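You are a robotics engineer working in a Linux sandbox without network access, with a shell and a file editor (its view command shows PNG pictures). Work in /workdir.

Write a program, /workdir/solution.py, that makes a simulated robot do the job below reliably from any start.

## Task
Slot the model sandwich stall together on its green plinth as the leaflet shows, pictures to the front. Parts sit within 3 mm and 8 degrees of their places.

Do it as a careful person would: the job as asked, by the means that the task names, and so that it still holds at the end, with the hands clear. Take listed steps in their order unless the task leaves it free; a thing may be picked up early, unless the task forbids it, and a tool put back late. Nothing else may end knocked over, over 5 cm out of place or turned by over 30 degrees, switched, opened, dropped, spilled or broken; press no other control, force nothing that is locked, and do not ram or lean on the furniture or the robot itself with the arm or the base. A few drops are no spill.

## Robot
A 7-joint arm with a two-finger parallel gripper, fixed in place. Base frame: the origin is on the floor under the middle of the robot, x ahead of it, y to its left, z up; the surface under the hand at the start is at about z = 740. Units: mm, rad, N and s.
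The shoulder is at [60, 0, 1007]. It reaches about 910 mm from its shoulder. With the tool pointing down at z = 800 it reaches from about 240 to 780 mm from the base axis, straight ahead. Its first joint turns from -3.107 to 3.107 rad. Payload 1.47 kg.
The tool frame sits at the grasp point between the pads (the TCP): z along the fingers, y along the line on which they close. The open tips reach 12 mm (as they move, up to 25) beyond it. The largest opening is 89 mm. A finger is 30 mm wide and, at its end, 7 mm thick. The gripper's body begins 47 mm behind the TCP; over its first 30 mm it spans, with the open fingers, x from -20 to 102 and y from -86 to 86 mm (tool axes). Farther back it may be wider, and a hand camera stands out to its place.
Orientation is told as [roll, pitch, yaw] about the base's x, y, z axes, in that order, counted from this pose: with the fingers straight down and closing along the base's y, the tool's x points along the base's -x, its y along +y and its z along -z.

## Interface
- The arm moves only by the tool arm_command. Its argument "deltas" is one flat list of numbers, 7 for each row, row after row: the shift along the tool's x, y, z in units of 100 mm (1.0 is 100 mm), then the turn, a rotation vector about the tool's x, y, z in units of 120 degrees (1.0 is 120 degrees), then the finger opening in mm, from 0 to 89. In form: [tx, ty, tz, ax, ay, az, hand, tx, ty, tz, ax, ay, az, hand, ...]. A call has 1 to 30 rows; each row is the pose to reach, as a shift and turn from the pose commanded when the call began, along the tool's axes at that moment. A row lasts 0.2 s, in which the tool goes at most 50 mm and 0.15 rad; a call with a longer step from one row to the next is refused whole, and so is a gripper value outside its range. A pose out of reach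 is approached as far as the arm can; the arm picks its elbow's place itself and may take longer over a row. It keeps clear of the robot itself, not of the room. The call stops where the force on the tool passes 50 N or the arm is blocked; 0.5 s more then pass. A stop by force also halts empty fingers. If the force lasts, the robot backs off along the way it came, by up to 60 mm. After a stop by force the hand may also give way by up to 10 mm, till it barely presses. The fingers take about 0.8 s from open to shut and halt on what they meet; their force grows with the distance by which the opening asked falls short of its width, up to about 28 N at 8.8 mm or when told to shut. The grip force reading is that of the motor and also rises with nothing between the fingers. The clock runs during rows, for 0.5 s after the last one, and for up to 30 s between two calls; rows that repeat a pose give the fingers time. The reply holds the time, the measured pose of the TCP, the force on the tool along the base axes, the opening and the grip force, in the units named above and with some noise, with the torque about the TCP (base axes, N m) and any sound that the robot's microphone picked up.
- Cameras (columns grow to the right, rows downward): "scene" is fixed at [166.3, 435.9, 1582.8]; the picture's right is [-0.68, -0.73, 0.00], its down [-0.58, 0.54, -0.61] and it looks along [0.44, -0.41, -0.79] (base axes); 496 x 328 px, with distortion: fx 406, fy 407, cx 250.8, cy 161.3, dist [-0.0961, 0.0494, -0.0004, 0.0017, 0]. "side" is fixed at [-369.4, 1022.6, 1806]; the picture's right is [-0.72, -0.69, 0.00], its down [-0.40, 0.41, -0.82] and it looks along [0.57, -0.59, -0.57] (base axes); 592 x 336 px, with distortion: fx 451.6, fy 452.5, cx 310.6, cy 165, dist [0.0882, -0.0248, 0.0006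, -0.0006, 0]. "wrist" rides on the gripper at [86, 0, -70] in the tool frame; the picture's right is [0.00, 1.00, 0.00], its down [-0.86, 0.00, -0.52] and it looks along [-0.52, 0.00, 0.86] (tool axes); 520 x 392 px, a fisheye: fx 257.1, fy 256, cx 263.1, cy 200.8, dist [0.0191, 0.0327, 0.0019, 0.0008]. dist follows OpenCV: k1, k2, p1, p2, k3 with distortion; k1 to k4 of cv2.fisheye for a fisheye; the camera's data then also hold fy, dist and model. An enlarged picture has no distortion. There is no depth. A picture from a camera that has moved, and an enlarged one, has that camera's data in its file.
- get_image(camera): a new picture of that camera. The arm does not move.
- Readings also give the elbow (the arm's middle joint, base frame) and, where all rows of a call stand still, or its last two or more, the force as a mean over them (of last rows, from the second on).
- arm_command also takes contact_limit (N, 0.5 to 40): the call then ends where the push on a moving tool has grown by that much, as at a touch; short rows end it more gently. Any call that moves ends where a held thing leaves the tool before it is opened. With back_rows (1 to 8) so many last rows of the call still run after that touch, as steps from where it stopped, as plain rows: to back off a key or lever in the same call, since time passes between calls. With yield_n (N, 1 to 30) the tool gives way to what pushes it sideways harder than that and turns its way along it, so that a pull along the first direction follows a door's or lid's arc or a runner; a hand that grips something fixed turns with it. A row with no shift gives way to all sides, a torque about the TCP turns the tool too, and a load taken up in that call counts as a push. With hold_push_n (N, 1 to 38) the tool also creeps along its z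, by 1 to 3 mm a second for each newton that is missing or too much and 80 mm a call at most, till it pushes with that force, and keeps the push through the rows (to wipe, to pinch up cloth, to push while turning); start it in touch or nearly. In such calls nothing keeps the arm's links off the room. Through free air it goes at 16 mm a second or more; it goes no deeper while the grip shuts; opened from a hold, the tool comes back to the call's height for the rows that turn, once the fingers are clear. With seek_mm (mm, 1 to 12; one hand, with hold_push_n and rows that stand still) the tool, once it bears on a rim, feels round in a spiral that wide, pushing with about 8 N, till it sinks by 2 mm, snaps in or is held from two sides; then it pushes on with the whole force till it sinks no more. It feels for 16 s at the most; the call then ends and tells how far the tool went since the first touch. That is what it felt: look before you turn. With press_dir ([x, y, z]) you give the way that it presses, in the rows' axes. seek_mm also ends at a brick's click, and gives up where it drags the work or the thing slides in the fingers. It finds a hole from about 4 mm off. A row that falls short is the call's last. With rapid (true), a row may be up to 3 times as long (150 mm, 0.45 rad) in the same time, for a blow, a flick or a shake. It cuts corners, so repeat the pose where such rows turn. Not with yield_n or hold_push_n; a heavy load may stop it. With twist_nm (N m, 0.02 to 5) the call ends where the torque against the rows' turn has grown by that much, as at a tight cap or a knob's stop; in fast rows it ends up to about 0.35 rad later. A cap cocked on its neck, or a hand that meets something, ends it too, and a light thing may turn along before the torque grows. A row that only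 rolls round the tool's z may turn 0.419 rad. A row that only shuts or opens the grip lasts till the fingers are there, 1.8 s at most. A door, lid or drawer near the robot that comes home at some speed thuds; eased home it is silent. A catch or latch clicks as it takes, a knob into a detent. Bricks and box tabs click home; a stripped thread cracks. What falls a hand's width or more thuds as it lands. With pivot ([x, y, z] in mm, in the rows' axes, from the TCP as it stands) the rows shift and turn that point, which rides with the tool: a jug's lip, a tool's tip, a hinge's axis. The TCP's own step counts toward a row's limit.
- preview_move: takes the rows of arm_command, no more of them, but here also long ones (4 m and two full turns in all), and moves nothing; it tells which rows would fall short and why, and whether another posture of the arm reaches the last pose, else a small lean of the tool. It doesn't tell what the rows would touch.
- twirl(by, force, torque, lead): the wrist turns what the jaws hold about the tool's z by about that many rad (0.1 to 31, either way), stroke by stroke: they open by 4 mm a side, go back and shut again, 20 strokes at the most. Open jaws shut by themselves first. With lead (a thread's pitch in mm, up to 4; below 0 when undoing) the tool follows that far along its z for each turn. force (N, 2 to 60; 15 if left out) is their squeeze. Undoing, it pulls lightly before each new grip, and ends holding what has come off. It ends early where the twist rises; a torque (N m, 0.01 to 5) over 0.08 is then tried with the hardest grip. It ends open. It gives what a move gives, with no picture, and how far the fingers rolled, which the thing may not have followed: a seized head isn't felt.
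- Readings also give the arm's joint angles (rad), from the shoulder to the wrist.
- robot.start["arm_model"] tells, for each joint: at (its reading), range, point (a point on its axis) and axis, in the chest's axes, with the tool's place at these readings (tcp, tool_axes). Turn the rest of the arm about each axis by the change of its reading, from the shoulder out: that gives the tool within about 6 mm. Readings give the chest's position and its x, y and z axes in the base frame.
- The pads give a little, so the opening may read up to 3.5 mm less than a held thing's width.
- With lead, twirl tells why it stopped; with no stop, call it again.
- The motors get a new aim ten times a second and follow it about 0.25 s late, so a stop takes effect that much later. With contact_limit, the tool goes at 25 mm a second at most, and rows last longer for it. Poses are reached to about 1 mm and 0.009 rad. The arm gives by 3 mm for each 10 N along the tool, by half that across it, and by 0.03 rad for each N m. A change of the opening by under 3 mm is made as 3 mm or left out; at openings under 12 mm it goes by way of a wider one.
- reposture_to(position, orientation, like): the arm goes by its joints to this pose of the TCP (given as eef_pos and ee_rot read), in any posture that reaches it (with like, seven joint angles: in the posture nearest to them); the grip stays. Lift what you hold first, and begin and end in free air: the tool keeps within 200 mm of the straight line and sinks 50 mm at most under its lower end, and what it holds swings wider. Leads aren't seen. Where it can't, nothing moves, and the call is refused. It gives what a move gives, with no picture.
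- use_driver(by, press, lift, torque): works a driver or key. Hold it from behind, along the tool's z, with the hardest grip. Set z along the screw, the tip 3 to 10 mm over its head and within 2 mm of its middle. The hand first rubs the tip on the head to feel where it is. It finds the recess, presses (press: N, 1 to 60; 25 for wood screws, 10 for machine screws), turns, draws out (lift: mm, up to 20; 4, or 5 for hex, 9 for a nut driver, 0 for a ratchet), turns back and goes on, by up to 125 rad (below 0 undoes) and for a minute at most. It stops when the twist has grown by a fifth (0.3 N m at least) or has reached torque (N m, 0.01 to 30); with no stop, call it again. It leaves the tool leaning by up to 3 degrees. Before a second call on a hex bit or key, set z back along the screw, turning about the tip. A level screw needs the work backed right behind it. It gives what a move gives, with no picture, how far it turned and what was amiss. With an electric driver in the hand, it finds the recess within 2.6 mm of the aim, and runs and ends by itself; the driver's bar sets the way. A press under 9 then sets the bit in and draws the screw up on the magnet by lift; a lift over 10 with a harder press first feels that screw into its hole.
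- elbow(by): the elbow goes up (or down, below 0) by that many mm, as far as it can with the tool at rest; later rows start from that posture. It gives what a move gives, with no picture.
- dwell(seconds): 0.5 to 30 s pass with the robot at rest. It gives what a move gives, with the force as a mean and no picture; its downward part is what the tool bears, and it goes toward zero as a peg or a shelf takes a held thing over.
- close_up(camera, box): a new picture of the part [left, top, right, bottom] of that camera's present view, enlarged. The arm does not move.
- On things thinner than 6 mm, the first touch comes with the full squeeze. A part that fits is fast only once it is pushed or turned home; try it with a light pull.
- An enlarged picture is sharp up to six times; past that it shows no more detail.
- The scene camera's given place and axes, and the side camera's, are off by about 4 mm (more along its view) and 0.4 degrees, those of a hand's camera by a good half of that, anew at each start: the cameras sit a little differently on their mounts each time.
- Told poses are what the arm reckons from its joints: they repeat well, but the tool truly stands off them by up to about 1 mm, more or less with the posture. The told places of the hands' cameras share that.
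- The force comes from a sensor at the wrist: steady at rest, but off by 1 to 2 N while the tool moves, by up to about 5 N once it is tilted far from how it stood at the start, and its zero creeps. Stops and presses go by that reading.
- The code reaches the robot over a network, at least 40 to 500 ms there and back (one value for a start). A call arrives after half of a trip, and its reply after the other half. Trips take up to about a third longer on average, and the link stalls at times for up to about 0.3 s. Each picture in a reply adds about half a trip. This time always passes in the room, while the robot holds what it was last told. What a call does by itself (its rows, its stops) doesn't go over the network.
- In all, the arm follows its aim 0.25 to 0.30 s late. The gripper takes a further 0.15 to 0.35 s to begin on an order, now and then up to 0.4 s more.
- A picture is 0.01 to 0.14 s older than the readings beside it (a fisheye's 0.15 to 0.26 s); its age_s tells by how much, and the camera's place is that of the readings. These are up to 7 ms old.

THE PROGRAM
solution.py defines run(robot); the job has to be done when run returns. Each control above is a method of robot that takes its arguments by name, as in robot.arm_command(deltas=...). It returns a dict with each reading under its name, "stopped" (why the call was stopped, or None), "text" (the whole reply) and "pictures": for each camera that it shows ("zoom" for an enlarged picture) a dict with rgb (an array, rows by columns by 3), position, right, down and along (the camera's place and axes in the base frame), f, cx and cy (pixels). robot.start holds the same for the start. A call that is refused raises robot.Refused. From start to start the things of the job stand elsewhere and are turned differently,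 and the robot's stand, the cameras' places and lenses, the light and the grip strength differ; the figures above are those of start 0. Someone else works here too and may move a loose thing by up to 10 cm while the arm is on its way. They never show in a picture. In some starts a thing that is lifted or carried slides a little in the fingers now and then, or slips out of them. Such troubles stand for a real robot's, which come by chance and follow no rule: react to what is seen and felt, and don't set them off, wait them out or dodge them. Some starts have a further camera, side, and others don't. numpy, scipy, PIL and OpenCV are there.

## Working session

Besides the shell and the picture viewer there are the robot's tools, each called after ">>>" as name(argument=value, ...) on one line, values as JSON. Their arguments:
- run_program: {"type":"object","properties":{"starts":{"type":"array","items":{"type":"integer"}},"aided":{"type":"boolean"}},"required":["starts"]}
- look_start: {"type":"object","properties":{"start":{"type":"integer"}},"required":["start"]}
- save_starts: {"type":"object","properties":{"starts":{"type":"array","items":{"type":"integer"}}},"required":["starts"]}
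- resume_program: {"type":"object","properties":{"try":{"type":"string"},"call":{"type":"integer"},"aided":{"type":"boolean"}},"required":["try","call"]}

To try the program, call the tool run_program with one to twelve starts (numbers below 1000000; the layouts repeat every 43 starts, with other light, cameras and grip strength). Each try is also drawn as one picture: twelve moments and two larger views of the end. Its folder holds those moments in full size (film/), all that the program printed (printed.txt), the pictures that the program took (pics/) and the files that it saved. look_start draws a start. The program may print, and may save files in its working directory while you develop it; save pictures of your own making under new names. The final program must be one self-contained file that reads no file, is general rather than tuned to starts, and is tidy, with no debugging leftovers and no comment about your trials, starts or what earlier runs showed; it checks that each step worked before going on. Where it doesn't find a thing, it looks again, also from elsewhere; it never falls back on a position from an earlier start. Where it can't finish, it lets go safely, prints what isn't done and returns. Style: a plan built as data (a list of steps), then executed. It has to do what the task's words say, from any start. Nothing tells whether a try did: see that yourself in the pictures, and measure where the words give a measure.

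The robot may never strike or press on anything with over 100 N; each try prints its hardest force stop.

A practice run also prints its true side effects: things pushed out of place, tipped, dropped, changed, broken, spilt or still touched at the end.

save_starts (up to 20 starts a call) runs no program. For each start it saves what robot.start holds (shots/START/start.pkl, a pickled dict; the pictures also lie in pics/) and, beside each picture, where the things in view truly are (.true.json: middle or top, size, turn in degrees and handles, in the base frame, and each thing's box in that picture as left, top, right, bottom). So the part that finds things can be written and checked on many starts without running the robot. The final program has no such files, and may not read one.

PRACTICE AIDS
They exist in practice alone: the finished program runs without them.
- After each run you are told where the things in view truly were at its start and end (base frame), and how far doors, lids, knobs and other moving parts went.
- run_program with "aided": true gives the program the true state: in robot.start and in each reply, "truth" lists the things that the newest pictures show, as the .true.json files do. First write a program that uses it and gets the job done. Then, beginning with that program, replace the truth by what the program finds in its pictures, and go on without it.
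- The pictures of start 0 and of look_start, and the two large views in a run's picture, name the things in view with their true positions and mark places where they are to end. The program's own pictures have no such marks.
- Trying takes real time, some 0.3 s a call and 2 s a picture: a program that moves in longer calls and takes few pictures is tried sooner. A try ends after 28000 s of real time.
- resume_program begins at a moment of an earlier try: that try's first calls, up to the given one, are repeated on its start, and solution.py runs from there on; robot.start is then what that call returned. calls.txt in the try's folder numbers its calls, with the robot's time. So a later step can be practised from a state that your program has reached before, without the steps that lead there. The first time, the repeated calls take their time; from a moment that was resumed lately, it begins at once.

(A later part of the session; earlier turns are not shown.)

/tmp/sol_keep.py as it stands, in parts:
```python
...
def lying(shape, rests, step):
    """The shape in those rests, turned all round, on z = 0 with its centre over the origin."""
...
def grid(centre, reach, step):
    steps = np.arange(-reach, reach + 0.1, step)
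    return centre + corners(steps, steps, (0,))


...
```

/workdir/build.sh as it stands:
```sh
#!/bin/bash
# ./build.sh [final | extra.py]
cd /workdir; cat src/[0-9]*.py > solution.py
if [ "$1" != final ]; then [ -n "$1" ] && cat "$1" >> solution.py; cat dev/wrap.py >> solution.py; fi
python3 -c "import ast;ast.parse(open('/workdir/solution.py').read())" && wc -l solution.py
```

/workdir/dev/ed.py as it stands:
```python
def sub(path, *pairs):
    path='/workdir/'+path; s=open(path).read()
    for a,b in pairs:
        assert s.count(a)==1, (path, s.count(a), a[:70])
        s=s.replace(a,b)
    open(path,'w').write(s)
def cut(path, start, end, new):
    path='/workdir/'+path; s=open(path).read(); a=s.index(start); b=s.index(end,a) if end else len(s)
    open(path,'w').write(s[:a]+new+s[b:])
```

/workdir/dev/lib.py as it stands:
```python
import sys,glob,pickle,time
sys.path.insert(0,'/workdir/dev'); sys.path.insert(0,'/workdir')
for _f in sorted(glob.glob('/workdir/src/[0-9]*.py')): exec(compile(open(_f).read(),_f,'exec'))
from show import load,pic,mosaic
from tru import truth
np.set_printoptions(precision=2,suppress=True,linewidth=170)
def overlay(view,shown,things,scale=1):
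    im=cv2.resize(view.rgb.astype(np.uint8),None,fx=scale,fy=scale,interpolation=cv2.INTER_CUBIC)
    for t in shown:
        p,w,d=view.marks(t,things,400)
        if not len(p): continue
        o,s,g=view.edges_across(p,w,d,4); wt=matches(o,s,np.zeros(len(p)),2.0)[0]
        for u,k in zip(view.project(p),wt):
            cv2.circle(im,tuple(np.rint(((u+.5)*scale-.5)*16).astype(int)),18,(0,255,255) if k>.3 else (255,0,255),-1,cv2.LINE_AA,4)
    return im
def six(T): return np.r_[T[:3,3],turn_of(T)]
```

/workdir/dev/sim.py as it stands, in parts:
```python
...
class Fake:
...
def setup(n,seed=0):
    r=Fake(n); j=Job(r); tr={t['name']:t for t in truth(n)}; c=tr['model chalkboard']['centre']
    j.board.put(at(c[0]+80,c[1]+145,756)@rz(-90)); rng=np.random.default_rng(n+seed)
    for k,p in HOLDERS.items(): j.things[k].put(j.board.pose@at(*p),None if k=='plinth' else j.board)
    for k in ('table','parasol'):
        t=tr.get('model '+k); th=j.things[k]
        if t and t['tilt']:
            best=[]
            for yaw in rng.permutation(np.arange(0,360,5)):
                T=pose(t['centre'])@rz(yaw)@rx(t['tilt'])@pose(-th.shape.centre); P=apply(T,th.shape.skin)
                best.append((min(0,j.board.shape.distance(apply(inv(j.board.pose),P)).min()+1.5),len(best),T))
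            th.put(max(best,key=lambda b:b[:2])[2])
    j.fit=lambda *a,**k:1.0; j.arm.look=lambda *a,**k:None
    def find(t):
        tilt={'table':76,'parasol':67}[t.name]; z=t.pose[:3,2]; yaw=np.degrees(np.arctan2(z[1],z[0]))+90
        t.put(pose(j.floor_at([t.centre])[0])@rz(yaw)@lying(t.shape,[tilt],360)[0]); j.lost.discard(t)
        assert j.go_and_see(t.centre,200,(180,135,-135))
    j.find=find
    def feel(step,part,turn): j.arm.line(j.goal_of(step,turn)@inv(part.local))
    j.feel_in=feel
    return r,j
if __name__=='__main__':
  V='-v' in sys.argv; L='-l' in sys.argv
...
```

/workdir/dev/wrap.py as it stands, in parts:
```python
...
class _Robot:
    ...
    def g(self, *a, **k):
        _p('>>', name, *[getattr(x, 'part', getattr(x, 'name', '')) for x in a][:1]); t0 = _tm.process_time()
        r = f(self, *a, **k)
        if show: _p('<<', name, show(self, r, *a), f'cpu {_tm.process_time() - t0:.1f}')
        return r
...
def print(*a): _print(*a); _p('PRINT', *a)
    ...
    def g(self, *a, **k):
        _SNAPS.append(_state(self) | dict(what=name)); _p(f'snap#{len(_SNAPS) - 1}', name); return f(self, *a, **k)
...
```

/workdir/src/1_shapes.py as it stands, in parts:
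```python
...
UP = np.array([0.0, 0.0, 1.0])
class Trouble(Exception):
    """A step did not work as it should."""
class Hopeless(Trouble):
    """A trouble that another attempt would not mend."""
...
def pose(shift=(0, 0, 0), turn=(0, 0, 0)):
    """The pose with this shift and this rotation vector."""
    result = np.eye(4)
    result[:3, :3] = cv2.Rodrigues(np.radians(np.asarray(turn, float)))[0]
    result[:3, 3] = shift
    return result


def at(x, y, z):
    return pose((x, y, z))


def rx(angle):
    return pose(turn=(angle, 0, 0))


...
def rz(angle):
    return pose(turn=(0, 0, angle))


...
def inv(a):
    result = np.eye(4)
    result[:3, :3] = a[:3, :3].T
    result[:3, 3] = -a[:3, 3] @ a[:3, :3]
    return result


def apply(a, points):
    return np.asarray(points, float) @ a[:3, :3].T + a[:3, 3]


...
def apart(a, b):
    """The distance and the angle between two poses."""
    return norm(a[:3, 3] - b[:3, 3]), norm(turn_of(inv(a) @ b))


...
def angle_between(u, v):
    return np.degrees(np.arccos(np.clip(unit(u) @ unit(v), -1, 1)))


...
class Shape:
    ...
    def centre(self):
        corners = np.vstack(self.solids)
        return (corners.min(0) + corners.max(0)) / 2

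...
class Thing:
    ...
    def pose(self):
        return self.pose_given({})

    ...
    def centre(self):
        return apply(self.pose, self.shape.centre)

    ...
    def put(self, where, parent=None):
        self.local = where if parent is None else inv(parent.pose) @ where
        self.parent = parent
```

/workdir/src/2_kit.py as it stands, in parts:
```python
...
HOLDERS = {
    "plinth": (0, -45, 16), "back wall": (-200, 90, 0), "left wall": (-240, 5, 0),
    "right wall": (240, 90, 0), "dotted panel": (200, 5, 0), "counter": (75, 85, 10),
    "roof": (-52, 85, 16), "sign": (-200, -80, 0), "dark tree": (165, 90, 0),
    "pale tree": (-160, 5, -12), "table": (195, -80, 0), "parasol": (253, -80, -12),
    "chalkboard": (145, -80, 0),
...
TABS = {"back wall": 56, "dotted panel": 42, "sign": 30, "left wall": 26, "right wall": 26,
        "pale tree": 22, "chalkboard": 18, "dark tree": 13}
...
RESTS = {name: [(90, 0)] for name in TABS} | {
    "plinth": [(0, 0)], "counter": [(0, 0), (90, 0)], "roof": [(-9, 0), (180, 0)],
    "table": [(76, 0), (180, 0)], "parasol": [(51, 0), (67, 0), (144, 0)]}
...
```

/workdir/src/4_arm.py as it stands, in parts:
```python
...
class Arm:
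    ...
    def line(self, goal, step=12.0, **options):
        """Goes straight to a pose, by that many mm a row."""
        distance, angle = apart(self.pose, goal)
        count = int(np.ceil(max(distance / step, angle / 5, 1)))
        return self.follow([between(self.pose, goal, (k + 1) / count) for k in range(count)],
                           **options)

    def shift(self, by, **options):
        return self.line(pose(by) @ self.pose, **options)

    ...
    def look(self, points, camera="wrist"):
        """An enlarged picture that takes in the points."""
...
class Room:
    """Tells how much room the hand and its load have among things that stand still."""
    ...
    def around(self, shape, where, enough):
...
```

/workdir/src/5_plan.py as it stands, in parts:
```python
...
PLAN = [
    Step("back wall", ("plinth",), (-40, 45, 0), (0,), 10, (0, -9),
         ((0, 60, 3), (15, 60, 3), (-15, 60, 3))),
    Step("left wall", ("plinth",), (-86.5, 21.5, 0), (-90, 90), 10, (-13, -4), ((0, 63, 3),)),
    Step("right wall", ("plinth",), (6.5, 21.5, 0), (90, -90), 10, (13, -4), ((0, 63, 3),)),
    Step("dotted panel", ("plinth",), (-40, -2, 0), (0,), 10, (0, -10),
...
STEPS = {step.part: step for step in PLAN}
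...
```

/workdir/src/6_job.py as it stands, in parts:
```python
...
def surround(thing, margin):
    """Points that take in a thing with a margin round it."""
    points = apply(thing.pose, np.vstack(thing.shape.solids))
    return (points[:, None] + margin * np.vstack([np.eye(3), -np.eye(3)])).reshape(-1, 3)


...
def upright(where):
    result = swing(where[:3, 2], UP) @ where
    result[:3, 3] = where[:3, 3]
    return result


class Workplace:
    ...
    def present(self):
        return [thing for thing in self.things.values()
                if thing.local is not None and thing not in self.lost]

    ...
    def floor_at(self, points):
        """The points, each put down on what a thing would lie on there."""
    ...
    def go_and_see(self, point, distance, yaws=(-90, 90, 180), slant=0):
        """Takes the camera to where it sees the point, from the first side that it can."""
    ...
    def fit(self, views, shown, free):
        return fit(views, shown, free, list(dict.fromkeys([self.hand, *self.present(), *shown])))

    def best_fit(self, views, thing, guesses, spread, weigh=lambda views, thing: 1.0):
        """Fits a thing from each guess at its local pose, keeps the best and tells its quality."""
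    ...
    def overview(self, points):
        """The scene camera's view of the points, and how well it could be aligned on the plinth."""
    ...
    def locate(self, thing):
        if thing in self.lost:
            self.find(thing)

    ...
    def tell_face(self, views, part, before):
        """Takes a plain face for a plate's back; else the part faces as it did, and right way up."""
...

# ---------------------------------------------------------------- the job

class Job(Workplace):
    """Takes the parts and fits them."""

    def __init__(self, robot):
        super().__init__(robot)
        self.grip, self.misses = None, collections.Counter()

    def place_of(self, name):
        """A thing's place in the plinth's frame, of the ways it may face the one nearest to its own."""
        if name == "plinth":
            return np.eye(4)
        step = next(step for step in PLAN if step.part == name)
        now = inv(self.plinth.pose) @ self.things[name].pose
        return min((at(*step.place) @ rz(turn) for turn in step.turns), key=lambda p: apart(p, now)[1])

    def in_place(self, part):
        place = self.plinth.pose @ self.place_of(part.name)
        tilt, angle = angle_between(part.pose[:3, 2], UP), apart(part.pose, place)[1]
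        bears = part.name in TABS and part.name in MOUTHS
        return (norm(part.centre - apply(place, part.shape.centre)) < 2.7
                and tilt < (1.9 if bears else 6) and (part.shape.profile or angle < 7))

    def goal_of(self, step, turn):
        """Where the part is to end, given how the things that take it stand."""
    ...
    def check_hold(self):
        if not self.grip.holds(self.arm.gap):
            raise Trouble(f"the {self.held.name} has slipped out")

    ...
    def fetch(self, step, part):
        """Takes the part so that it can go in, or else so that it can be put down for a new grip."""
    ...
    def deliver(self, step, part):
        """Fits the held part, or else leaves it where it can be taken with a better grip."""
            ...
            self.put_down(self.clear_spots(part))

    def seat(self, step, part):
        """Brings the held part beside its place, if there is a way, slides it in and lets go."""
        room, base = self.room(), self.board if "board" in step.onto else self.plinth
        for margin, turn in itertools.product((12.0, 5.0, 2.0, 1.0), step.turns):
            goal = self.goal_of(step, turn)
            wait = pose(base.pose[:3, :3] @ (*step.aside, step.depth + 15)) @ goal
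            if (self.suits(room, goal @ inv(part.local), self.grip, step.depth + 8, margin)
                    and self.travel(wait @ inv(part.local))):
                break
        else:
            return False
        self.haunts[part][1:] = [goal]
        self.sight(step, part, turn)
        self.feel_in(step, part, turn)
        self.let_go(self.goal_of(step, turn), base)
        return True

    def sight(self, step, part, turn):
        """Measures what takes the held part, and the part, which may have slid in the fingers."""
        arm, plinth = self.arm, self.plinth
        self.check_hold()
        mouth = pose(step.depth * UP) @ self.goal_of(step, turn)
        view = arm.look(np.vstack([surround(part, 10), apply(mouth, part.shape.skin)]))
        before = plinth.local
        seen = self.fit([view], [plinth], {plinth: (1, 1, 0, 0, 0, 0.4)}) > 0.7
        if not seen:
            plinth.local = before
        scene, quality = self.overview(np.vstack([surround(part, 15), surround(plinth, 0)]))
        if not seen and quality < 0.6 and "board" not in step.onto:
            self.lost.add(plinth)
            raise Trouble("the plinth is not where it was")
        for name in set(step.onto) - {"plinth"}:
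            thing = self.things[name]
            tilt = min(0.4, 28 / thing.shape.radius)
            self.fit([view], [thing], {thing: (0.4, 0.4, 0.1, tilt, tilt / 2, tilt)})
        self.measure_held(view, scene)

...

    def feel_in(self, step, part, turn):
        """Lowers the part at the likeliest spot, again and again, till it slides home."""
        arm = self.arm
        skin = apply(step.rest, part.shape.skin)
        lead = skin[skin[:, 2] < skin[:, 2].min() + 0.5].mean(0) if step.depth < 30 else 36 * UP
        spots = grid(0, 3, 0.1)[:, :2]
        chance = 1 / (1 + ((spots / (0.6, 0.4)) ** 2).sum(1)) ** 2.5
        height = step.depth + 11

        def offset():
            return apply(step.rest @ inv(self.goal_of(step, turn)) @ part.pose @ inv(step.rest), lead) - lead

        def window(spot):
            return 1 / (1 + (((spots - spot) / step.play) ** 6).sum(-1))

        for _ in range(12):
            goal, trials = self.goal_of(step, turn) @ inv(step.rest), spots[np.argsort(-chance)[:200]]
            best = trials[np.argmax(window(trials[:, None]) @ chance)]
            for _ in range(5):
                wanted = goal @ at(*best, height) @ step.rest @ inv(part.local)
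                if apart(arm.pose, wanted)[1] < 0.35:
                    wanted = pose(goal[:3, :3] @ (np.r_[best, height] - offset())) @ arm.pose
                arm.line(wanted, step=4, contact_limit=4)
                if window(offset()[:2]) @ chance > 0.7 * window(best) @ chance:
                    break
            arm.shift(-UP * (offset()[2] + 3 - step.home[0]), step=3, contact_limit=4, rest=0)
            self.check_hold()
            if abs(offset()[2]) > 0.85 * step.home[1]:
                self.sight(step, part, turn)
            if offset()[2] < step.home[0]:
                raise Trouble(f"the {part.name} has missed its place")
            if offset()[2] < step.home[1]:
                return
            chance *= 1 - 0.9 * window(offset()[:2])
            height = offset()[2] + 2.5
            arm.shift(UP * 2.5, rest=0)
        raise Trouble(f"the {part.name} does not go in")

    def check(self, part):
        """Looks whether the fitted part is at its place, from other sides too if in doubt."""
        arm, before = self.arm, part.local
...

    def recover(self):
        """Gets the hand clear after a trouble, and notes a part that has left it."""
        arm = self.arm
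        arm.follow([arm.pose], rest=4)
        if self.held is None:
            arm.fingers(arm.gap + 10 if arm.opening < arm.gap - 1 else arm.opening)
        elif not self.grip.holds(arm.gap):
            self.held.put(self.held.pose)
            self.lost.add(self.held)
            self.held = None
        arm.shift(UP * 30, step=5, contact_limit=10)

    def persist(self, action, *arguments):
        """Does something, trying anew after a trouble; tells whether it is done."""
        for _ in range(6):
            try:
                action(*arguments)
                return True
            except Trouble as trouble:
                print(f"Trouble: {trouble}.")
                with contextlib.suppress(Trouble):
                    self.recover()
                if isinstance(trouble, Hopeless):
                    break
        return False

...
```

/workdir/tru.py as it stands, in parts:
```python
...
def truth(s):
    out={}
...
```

```bash
cd /workdir; cat > /tmp/p.py <<'EOF'
import sys; sys.path.insert(0,'/workdir/dev')
from ed import *
J='src/6_job.py'
cut(J,'    def feel_in(self','    def recover(self','''    def feel_in(self, step, part, turn):
        """Lowers the part at the likeliest spot, again and again, till it slides home."""
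        arm, stops, height = self.arm, [], step.depth + 11
        skin = apply(step.rest, part.shape.skin)
        lead = skin[skin[:, 2] < skin[:, 2].min() + 0.5].mean(0) if step.depth < 30 else 36 * UP

        def offset():
            return apply(step.rest @ inv(self.goal_of(step, turn)) @ part.pose @ inv(step.rest), lead) - lead

        for attempt in range(18):
            goal, chance = self.goal_of(step, turn) @ inv(step.rest), chances(step, stops)
            trials = AIMS[np.argsort(-chance)[:200]]
            best = trials[np.argmax(window(trials[:, None], step.play) @ chance)]
            for _ in range(5):
                wanted = goal @ at(*best, height) @ step.rest @ inv(part.local)
                if apart(arm.pose, wanted)[1] < 0.35:
                    wanted = pose(goal[:3, :3] @ (np.r_[best, height] - offset())) @ arm.pose
                arm.line(wanted, step=4, contact_limit=4)
                if (window(offset()[:2], step.play) - 0.7 * window(best, step.play)) @ chance > 0:
                    break
            arm.shift(-UP * (offset()[2] + 3 - step.home[0]), step=3, contact_limit=4, rest=0)
            self.check_hold()
            as_before = attempt % 6 and abs(offset()[2] - stops[-1][2]) < 2.5
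            if abs(offset()[2]) > 0.85 * step.home[1] and not as_before:
                self.sight(step, part, turn)
            if offset()[2] < step.home[0]:
                raise Trouble(f"the {part.name} has missed its place")
            if offset()[2] < step.home[1]:
                return
            stops.append(offset())
            height = offset()[2] + 3.5
            arm.shift(UP * 3.5, rest=0)
        raise Trouble(f"the {part.name} does not go in")

    def fit_leaning(self, views, part, spread):
        """Fits a part that is at its place, where a plate may lean as far as its slot lets it."""
        guesses = [part.local] + [upright(part.local) @ rx(lean) for lean in (-2.7, 2.7) if part.name in TABS]
        return self.best_fit(views, part, guesses, spread,
                             lambda _, thing: 1 - 0.04 * angle_between(thing.pose[:3, 2], UP))

    def check(self, part):
        """Looks whether the fitted part is at its place, from other sides too if in doubt."""
        arm, before = self.arm, part.local
        spread = (0.8, 0.8, 1.2, 1, 1, 0 if part.shape.profile else 1)
        views = [arm.look(surround(part, 10)), self.overview(surround(self.plinth, 40))[0]]
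        for yaws in ((), (135, 90), (-135, -90)):
            if self.go_and_see(part.centre, 220, yaws):
                views = [view for view in views if view.camera is self.wrist][-1:]
                views.append(arm.look(surround(part, 15)))
            part.local = before
            if self.fit_leaning(views, part, spread) > 0.5 and self.in_place(part):
                return
        self.lost.add(part)
        raise Trouble(f"the {part.name} does not sit at its place")

    def shifted(self, step):
        """The parts that are to take the step's part but are no longer quite in place."""
        parts = [self.things[name] for name in step.onto if name in STEPS]
        return [part for part in parts if part in self.lost or not self.in_place(part)]

    def do(self, step):
        """Does a step, from whatever state its part is in."""
        part = self.things[step.part]
        for _ in range(8):
            self.locate(self.plinth)
            self.locate(part)
            if self.held is None:
                if self.in_place(part):
                    return part.put(part.pose, self.plinth)
                for other in self.shifted(step):
                    self.lost.add(other)
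                    self.do(STEPS[other.name])
                self.fetch(step, part)
            self.deliver(step, part)
            if self.in_place(part):
                return self.check(part)
            self.haunts[part] = [part.pose]
            self.lost.add(part)
        raise Hopeless(f"no grip on the {part.name} lets it go in")

''')
sub(J,('''        self.sight(step, part, turn)
        self.feel_in(step, part, turn)
''','''        self.sight(step, part, turn)
        if self.shifted(step):
            return False
        self.feel_in(step, part, turn)
'''),
('''            self.fit([view], [thing], {thing: (0.4, 0.4, 0.1, tilt, tilt / 2, tilt)})
''','''            self.fit_leaning([view], thing, (0.4, 0.4, 0.1, tilt, tilt / 2, tilt))
'''),
('''        for _ in range(6):
            try:''','''        for _ in range(10):
            try:'''),
('''        step = next(step for step in PLAN if step.part == name)
        now = inv(self.plinth.pose) @ self.things[name].pose
''','''        step, now = STEPS[name], inv(self.plinth.pose) @ self.things[name].pose
'''),
('''# ---------------------------------------------------------------- the job
''','''# ---------------------------------------------------------------- the job

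AIMS = grid(0, 3.5, 0.1)[:, :2]


def window(aim, size):
    """For each of the AIMS, from 0 to 1, whether it lies within that size of this one."""
    return 1 / (1 + (((AIMS - aim) / size) ** 6).sum(-1))


def chances(step, stops):
    """How likely each of the AIMS is the right one, given where the part has come to a stop so far."""
    chance = 1 / (1 + ((AIMS / (0.7, 0.4)) ** 2).sum(1)) ** 2.5
    rim = np.percentile([step.depth] + [stop[2] for stop in stops], 75)
    for stop in stops:
        caught = window(stop[:2], np.add(step.play, step.bevel))
        chance *= 0.1 + caught if stop[2] < rim - 1 else 1 - 0.7 * caught
        chance *= 1 - 0.85 * window(stop[:2], step.play)
    return chance

'''))
EOF
python3 /tmp/p.py; ./build.sh
cat > dev/sim2.py <<'EOF'
# kinematic dry run of drop recovery: python3 sim2.py N seed [parts]
from lib import *
from sim import Fake
import collections
def setup(n, k, rng):
    r=Fake(n); j=Job(r); c=[t for t in truth(n) if t['name']=='model chalkboard'][0]['centre']
    j.board.put(at(c[0]+80,c[1]+145,756)@rz(-90))
    for name,p in HOLDERS.items(): j.things[name].put(j.board.pose@at(*p),None if name=='plinth' else j.board)
    for st in PLAN[:k]: j.things[st.part].put(j.plinth.pose@at(*st.place)@rz(st.turns[0]),j.plinth)
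    j.fit=lambda *a,**k:1.0; j.arm.look=lambda *a,**k:None; j.overview=lambda *a:(None,1); j.sight=lambda *a:None; j.check=lambda *a:None; j.measure_held=lambda *a:None
    j.arm.raise_elbow=lambda:None
    j.feel_in=lambda step,part,turn: j.arm.line(j.goal_of(step,turn)@inv(part.local))
    j.reach_down=lambda way,grip: j.arm.shift(way*0.95)
    return r,j
def land(j,part,rng):
    st=STEPS[part.name]; a=part.centre; b=apply(j.plinth.pose,st.place); others=[t for t in j.present() if t is not part]
    for _ in range(500):
        p=a+(b-a)*rng.uniform(0.1,1)+rng.normal(size=3)*(25,25,0)
        rests=RESTS[part.name] if part.name not in TABS else [(90,0),(-90,0)]
        if part.name=='parasol': rests=rests[1:]
        T=pose(j.floor_at([p])[0])@rz(rng.uniform(0,360))@lying(part.shape,[rests[rng.integers(len(rests))]],360)[0]
        if Room(others).around(part.shape,pose(1.5*UP)@T,3)>0: return T
def settle(j,part):
    if part.centre[2]>j.floor_at([part.centre])[0][2]+12 and part.name in TABS and abs(part.pose[2,1])<0.2: return
    best=min(((apart(T,part.pose)[1],i,T) for i,T in enumerate(lying(part.shape,RESTS[part.name]+[(-90,0)]*(part.name in TABS),3))))[2]
    part.put(pose(j.floor_at([part.centre])[0])@best)
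if __name__=='__main__':
  N,seed=int(sys.argv[1]),int(sys.argv[2]); names=[s.part for s in PLAN if len(sys.argv)<4 or any(a in s.part for a in sys.argv[3:])]
  for name in names:
    res=collections.Counter(); t0=time.time()
    for i in range(N):
        rng=np.random.default_rng([seed,i,len(name)]); n=int(rng.integers(43)); st=STEPS[name]; r,j=setup(n,PLAN.index(st),rng); part=j.things[name]
        part.put(land(j,part,rng)); T0=part.pose; log=[]
        j.go_and_see(part.centre,230)
        def find(t): settle(j,t); j.lost.discard(t); j.go_and_see(t.centre,230,(180,135,-135)); t.name=='counter' and j.tell_face([],t,None)
        j.find=find; pk,lg=j.pick,j.let_go
        def pick(p,g): r.width=g.width; log.append('E' if g.by_edges else 'F'); pk(p,g)
        def let_go(w,parent=None): log.append({None:'d',j.board:'p',j.plinth:'!'}[parent]); lg(w,parent)
        j.pick,j.let_go=pick,let_go
        if name=='counter': j.tell_face([],part,None)
        try: j.do(st)
        except Trouble as e: log.append('<'+str(e)[:22]+'>'); print('   ',name,'layout',n,'i',i,six(inv(j.board.pose)@T0).round(0),apply(inv(j.board.pose),apply(T0,part.shape.centre)).round(0),''.join(log))
        res[''.join(log)]+=1
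    print(name,dict(res),round(time.time()-t0),flush=True)
EOF
cd dev; (timeout 560 python3 sim2.py 12 0 wall panel counter > /tmp/o1.txt 2>&1 &); timeout 560 python3 sim2.py 12 0 roof sign tree table parasol chalk; cat /tmp/o1.txt
```

```text
2018 solution.py
    roof layout 10 i 0 [-73.  65.  14.  27. 178.   0.] [-73.  65.  11.] EdEdEdEdEdEdEdEd<no grip on the roof le>
    roof layout 8 i 1 [-22.  76.  14. 172. -53.  -0.] [-22.  76.  11.] EdEdEdEdEdEdEdEd<no grip on the roof le>
    roof layout 20 i 2 [ -72.   52.    5.   -1.   14. -172.] [-72.  52.   7.] <there is no way to hol>
    roof layout 35 i 3 [ -80.   76.   14.   30. -177.   -0.] [-80.  75.  11.] EdEdEdEdEdEdEdEd<no grip on the roof le>
    roof layout 12 i 4 [-28.  61.  14. 178. -26.  -0.] [-28.  62.  11.] <there is no way to hol>
    roof layout 19 i 5 [-34.  66.  14. 180. -13.  -0.] [-34.  67.  11.] EdEdEdEdEdEdEdEd<no grip on the roof le>
    roof layout 17 i 6 [-109.   66.   14.  179.  -16.   -0.] [-109.   67.   11.] EdEdEdEdEdEdEdEd<no grip on the roof le>
   (no ik) [ 425.3   -78.02 1073.76    0.72   -2.89   16.67] [-1.64 -0.88  0.91  2.09  0.69  1.66  2.06]
   (no ik) [ 480.18   56.65 1021.23   -0.9    -2.16   -4.23] [ 1.57 -0.65 -1.15  2.1  -0.6   1.38 -2.5 ]
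   (no ik) [ 486.11   60.08 1043.89   -0.44   -3.81   -6.83] [ 1.54 -0.46 -1.15  2.01 -0.47  1.31 -2.35]
roof {'EdEdEdEdEdEdEdEd<no grip on the roof le>': 5, '<there is no way to hol>': 2, 'F!': 4, 'EdF!': 1} 52
   (no ik) [ 520.74  192.86  873.5    51.79    3.41 -129.1 ] [-0.04  0.17  0.24  2.26 -2.12 -0.13  1.53]
   (no ik) [ 487.44  199.79  805.31   66.16   18.45 -135.65] [-0.04  0.17  0.24  2.26 -2.12 -0.13  1.53]
   (no ik) [ 506.5   211.32  787.91   66.16   18.45 -135.65] [-0.04  0.17  0.24  2.26 -2.12 -0.13  1.53]
   (no ik) [ 506.5   211.32  782.21   66.16   18.45 -135.65] [-0.04  0.17  0.24  2.26 -2.12 -0.13  1.53]
   (no ik) [ 506.5   211.32  782.21   66.16   18.45 -135.65] [-0.04  0.17  0.24  2.26 -2.12 -0.13  1.53]
   (no ik) [ 506.5   211.32  786.21   66.16   18.45 -135.65] [-0.04  0.17  0.24  2.26 -2.12 -0.13  1.53]
   (no ik) [ 513.9   207.47  823.05   61.66   13.26 -132.96] [-0.04  0.17  0.24  2.26 -2.12 -0.13  1.53]
    sign layout 10 i 0 [-177. -118.    2.  -81.   46.  -46.] [-168. -113.    2.] EpFpFpFpFpFpFpFp<no grip on the sign le>
    sign layout 20 i 2 [-159.  -59.    2.   40.  102.  102.] [-151.  -51.    2.] EdEpEpFpFpFpFpFp<no grip on the sign le>
   (no ik) [617.5  248.66 916.14 -39.04  39.04  83.72] [ 0.8   1.16 -0.37  0.59 -0.39  1.9   2.09]
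    sign layout 17 i 6 [-234.  -80.    2.  -90.    8.   -8.] [-232.  -69.    2.] EpFpFpFpFpFpFpFp<no grip on the sign le>
    sign layout 21 i 7 [-169.  -63.    2.   90.  -10.  -10.] [-172.  -74.    2.] EpEpFpFpFpFpFpFp<no grip on the sign le>
   (no ik) [ 602.96  155.    916.68  -49.61   -0.   -173.03] [ 0.49  1.11 -0.85  0.66  0.75  2.12  0.02]
   (no ik) [ 417.31  -79.06 1062.81    0.05   -1.98   15.78] [-1.64 -0.91  0.91  2.12  0.7   1.65  2.06]
   (no ik) [ 476.67   62.1  1016.85   -0.53   -1.8    -3.82] [ 1.57 -0.65 -1.15  2.1  -0.6   1.38 -2.5 ]
   (no ik) [ 500.46   54.19 1025.28   -6.04  -10.55   -5.12] [ 1.67 -0.62 -1.15  2.09 -0.77  1.34 -2.14]
   (no ik) [477.08 319.27 832.36   6.58 -44.67  15.88] [ 1.67 -0.62 -1.15  2.09 -0.77  1.34 -2.14]
   (no ik) [506.9  343.07 875.3   12.2  -40.31   0.69] [ 1.77  0.44 -1.15  2.41 -0.38 -0.17 -2.04]
   (no ik) [540.79 384.42 855.28  29.79 -23.31 -76.99] [ 1.77  0.44 -1.15  2.41 -0.38 -0.17 -2.04]
   (no ik) [745.88 508.29 952.17 -16.73 -78.03  45.64] [ 1.24  1.35 -1.15  1.22 -0.04 -0.17 -2.76]
    sign layout 18 i 11 [-186.  -67.    2.  -76.   57.  -57.] [-176.  -64.    2.] EpFpFpFpFpFpFpFp<no grip on the sign le>
sign {'EpFpFpFpFpFpFpFp<no grip on the sign le>': 3, 'EdE!': 3, 'EdEpEpFpFpFpFpFp<no grip on the sign le>': 1, 'EpF!': 2, 'EpEpFpFpFpFpFpFp<no grip on the sign le>': 1, 'E!': 1, 'EdEpEpF!': 1} 342
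   (joint limit) [ 0.13 -0.38  0.01  2.93  0.47  0.47 -1.32]
   (joint limit) [ 0.14 -0.33  0.01  2.94  0.53  0.42 -1.37]
   (joint limit) [ 0.18 -0.22  0.01  2.93  0.67  0.32 -1.48]
   (joint limit) [ 0.18 -0.22  0.01  2.93  0.67  0.32 -1.48]
   (joint limit) [ 0.09 -0.42  0.01  2.95  0.46  0.51 -1.34]
   (joint limit) [-0.52 -0.12  0.01  2.94  1.35  0.94 -2.75]
   (joint limit) [-0.38  0.01  0.01  2.9   1.55  0.89 -2.85]
   (joint limit) [-0.36 -0.07  0.01  2.93  1.51  0.89 -2.77]
   (no ik) [618.31 149.   853.96  49.61  -0.   173.03] [ 0.38  1.16 -0.51  0.64  0.51  1.97  0.08]
   (no ik) [ 407.97  -29.59 1080.65   -2.43   -3.77  -12.36] [ 1.36 -1.03 -0.83  2.15 -0.75  1.76 -2.32]
   (no ik) [ 391.55  -14.4  1082.51    0.49   -1.74  -10.71] [ 1.18 -0.78 -0.83  2.14 -0.55  1.56 -2.3 ]
   (joint limit) [ 1.18  1.06 -0.83  1.58  0.86  0.27 -3.06]
   (joint limit) [ 1.18  1.06 -0.83  1.58  0.86  0.27 -3.06]
   (no ik) [ 445.68  -23.4  1104.49   -1.19   -3.04   -7.24] [ 1.33 -0.76 -0.94  1.98 -0.6   1.66 -2.65]
    dark tree layout 40 i 5 [  17.   29.   18.  -39.  103. -103.] [38.  6. 18.] <there is no way to hol>
    dark tree layout 10 i 6 [ 125.   52.    2.   10. -122. -122.] [119.  82.   2.] EdEdEdEdEdEdEdEd<no grip on the dark tr>
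   (no ik) [ 534.83  -82.73 1053.03   -0.29   -4.64   16.01] [-1.86 -0.56  1.35  1.86  0.59  1.4   2.32]
   (no ik) [ 436.28  -35.   1003.75  -23.49   -0.   -178.46] [-1.42 -0.08  1.35  1.98 -0.06  1.44 -0.08]
   (no ik) [379.75 -50.08 870.8   10.35   8.51 178.99] [-1.47 -0.79  1.35  2.52  0.64  1.13 -0.64]
   (no ik) [ 386.96  -43.15  884.54   -5.28   -6.38 -179.57] [-1.47 -0.79  1.35  2.52  0.64  1.13 -0.64]
   (joint limit) [-1.58 -0.96  1.35  2.91  1.9   1.32 -2.12]
   (joint limit) [-1.64 -1.06  1.35  2.96  1.9   1.45 -2.16]
   (no ik) [ 375.01    4.97  844.69   38.59   27.31 -148.21] [-1.66 -1.7   1.35  2.96  1.96  2.08 -1.75]
   (joint limit) [-1.66 -1.7   1.35  2.96  1.96  2.08 -1.75]
   (no ik) [ 383.6   -26.2   884.78    7.54    5.86 -176.09] [-1.66 -1.7   1.35  2.96  1.96  2.08 -1.75]
   (joint limit) [-1.66 -1.7   1.35  2.96  1.96  2.08 -1.75]
   (no ik) [369.33  78.91 953.9   37.61  17.3   75.86] [-1.66 -1.7   1.35  2.96  1.96  2.08 -1.75]
   (joint limit) [-1.66 -1.7   1.35  2.96  1.96  2.08 -1.75]
   (no ik) [442.38 -16.31 792.08 -11.78  43.95  28.43] [-1.66 -1.7   1.35  2.96  1.96  2.08 -1.75]
   (joint limit) [-1.66 -1.7   1.35  2.96  1.96  2.08 -1.75]
   (no ik) [425.07 -26.3  772.09 -11.78  43.95  28.43] [-1.66 -1.7   1.35  2.96  1.96  2.08 -1.75]
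   (joint limit) [-1.66 -1.7   1.35  2.96  1.96  2.08 -1.75]
   (no ik) [425.07 -26.3  766.39 -11.78  43.95  28.43] [-1.66 -1.7   1.35  2.96  1.96  2.08 -1.75]
   (joint limit) [-1.66 -1.7   1.35  2.96  1.96  2.08 -1.75]
   (no ik) [425.07 -26.3  766.39 -11.78  43.95  28.43] [-1.66 -1.7   1.35  2.96  1.96  2.08 -1.75]
   (joint limit) [-1.66 -1.7   1.35  2.96  1.96  2.08 -1.75]
   (no ik) [425.07 -26.3  770.39 -11.78  43.95  28.43] [-1.66 -1.7   1.35  2.96  1.96  2.08 -1.75]
   (joint limit) [-1.66 -1.7   1.35  2.96  1.96  2.08 -1.75]
   (no ik) [422.9  -24.33 792.5   -9.71  44.93  20.53] [-1.66 -1.7   1.35  2.96  1.96  2.08 -1.75]
   (joint limit) [-1.66 -1.7   1.35  2.96  1.96  2.08 -1.75]
   (no ik) [ 379.61   15.16  834.56   34.68   29.41 -136.9 ] [-1.66 -1.7   1.35  2.96  1.96  2.08 -1.75]
   (joint limit) [-1.66 -1.7   1.35  2.96  1.96  2.08 -1.75]
   (no ik) [707.29 243.61 851.78   0.04 -45.13  -6.28] [-1.66 -1.7   1.35  2.96  1.96  2.08 -1.75]
   (joint limit) [-1.66 -1.7   1.35  2.96  1.96  2.08 -1.75]
   (no ik) [704.11 265.   820.    -0.   -45.     0.  ] [-1.66 -1.7   1.35  2.96  1.96  2.08 -1.75]
   (joint limit) [-1.66 -1.7   1.35  2.96  1.96  2.08 -1.75]
   (no ik) [710.11 265.   802.    -0.   -45.     0.  ] [-1.66 -1.7   1.35  2.96  1.96  2.08 -1.75]
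   (joint limit) [-1.66 -1.7   1.35  2.96  1.96  2.08 -1.75]
   (no ik) [710.11 265.   808.67  -0.   -45.     0.  ] [-1.66 -1.7   1.35  2.96  1.96  2.08 -1.75]
   (joint limit) [-1.66 -1.7   1.35  2.96  1.96  2.08 -1.75]
   (no ik) [ 447.12   85.37  851.35   34.26   15.76 -119.43] [-1.26 -0.67  1.35  2.6   1.49  0.96 -2.07]
   (no ik) [ 395.65  273.28 1072.89   29.85   45.24  -98.18] [-1.26 -0.67  1.35  2.6   1.49  0.96 -2.07]
   (no ik) [702.53 214.86 948.88  -0.05 -38.04  -0.03] [ 1.26  0.59 -1.03  1.81  0.54  0.41 -3.1 ]
   (joint limit) [ 1.26  0.59 -1.03  1.81  0.54  0.41 -3.1 ]
   (no ik) [705.16 215.   823.13   0.   -38.    -0.  ] [ 1.26  0.59 -1.03  1.81  0.54  0.41 -3.1 ]
   (joint limit) [ 1.26  0.59 -1.03  1.81  0.54  0.41 -3.1 ]
   (no ik) [711.16 215.   805.13   0.   -38.    -0.  ] [ 1.26  0.59 -1.03  1.81  0.54  0.41 -3.1 ]
   (joint limit) [ 1.26  0.59 -1.03  1.81  0.54  0.41 -3.1 ]
   (no ik) [707.05 215.   810.38   0.   -38.    -0.  ] [ 1.26  0.59 -1.03  1.81  0.54  0.41 -3.1 ]
   (joint limit) [ 1.26  0.59 -1.03  1.81  0.54  0.41 -3.1 ]
   (no ik) [690.71 217.05 871.28   0.51 -37.56  -1.4 ] [ 1.26  0.59 -1.03  1.81  0.54  0.41 -3.1 ]
   (joint limit) [ 1.26  0.59 -1.03  1.81  0.54  0.41 -3.1 ]
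   (no ik) [ 433.61 -130.58  798.84   23.54   47.13  -59.36] [-0.13  0.65 -0.48  1.78  0.53  1.63 -2.8 ]
   (no ik) [ 431.4  -122.07  788.45   27.15   47.03  -55.67] [-0.13  0.65 -0.48  1.78  0.53  1.63 -2.8 ]
   (no ik) [ 420.26 -102.78  771.04   27.15   47.03  -55.67] [-0.13  0.65 -0.48  1.78  0.53  1.63 -2.8 ]
   (no ik) [ 420.26 -102.78  765.34   27.15   47.03  -55.67] [-0.13  0.65 -0.48  1.78  0.53  1.63 -2.8 ]
   (no ik) [ 420.26 -102.78  765.34   27.15   47.03  -55.67] [-0.13  0.65 -0.48  1.78  0.53  1.63 -2.8 ]
   (no ik) [ 420.26 -102.78  769.34   27.15   47.03  -55.67] [-0.13  0.65 -0.48  1.78  0.53  1.63 -2.8 ]
   (no ik) [ 415.44 -116.11  803.04   23.53   47.    -59.9 ] [-0.13  0.65 -0.48  1.78  0.53  1.63 -2.8 ]
   (no ik) [ 406.09  -48.65 1078.71   -2.64   -3.65  -12.21] [ 1.27 -1.   -0.82  2.16 -0.73  1.73 -2.4 ]
   (no ik) [ 394.08  -43.27 1086.6    -1.44   -2.02  -12.81] [ 1.09 -0.75 -0.82  2.13 -0.56  1.56 -2.36]
   (no ik) [ 610.05   49.    833.63  -58.6     0.   -170.19] [ 0.32  1.26 -0.82  0.63  0.69  2.09 -0.16]
   (no ik) [ 471.92   12.95 1055.83   -0.95   -2.2    -4.61] [ 1.47 -0.72 -1.06  2.06 -0.62  1.5  -2.55]
   (no ik) [ 473.23   13.72 1056.39   -1.     -2.48   -8.47] [ 1.31 -0.44 -1.06  2.   -0.42  1.35 -2.49]
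   (joint limit) [ 1.2  -0.47 -1.06  2.9  -1.83  0.79  2.22]
   (joint limit) [ 1.2  -0.47 -1.06  2.9  -1.83  0.79  2.22]
   (joint limit) [ 1.27 -0.57 -1.06  2.96 -1.81  0.91  2.24]
dark tree {'EdEpF!': 4, 'E!': 2, 'EpF!': 3, '<there is no way to hol>': 1, 'EdEdEdEdEdEdEdEd<no grip on the dark tr>': 1, 'EdEdEpF!': 1} 108
```

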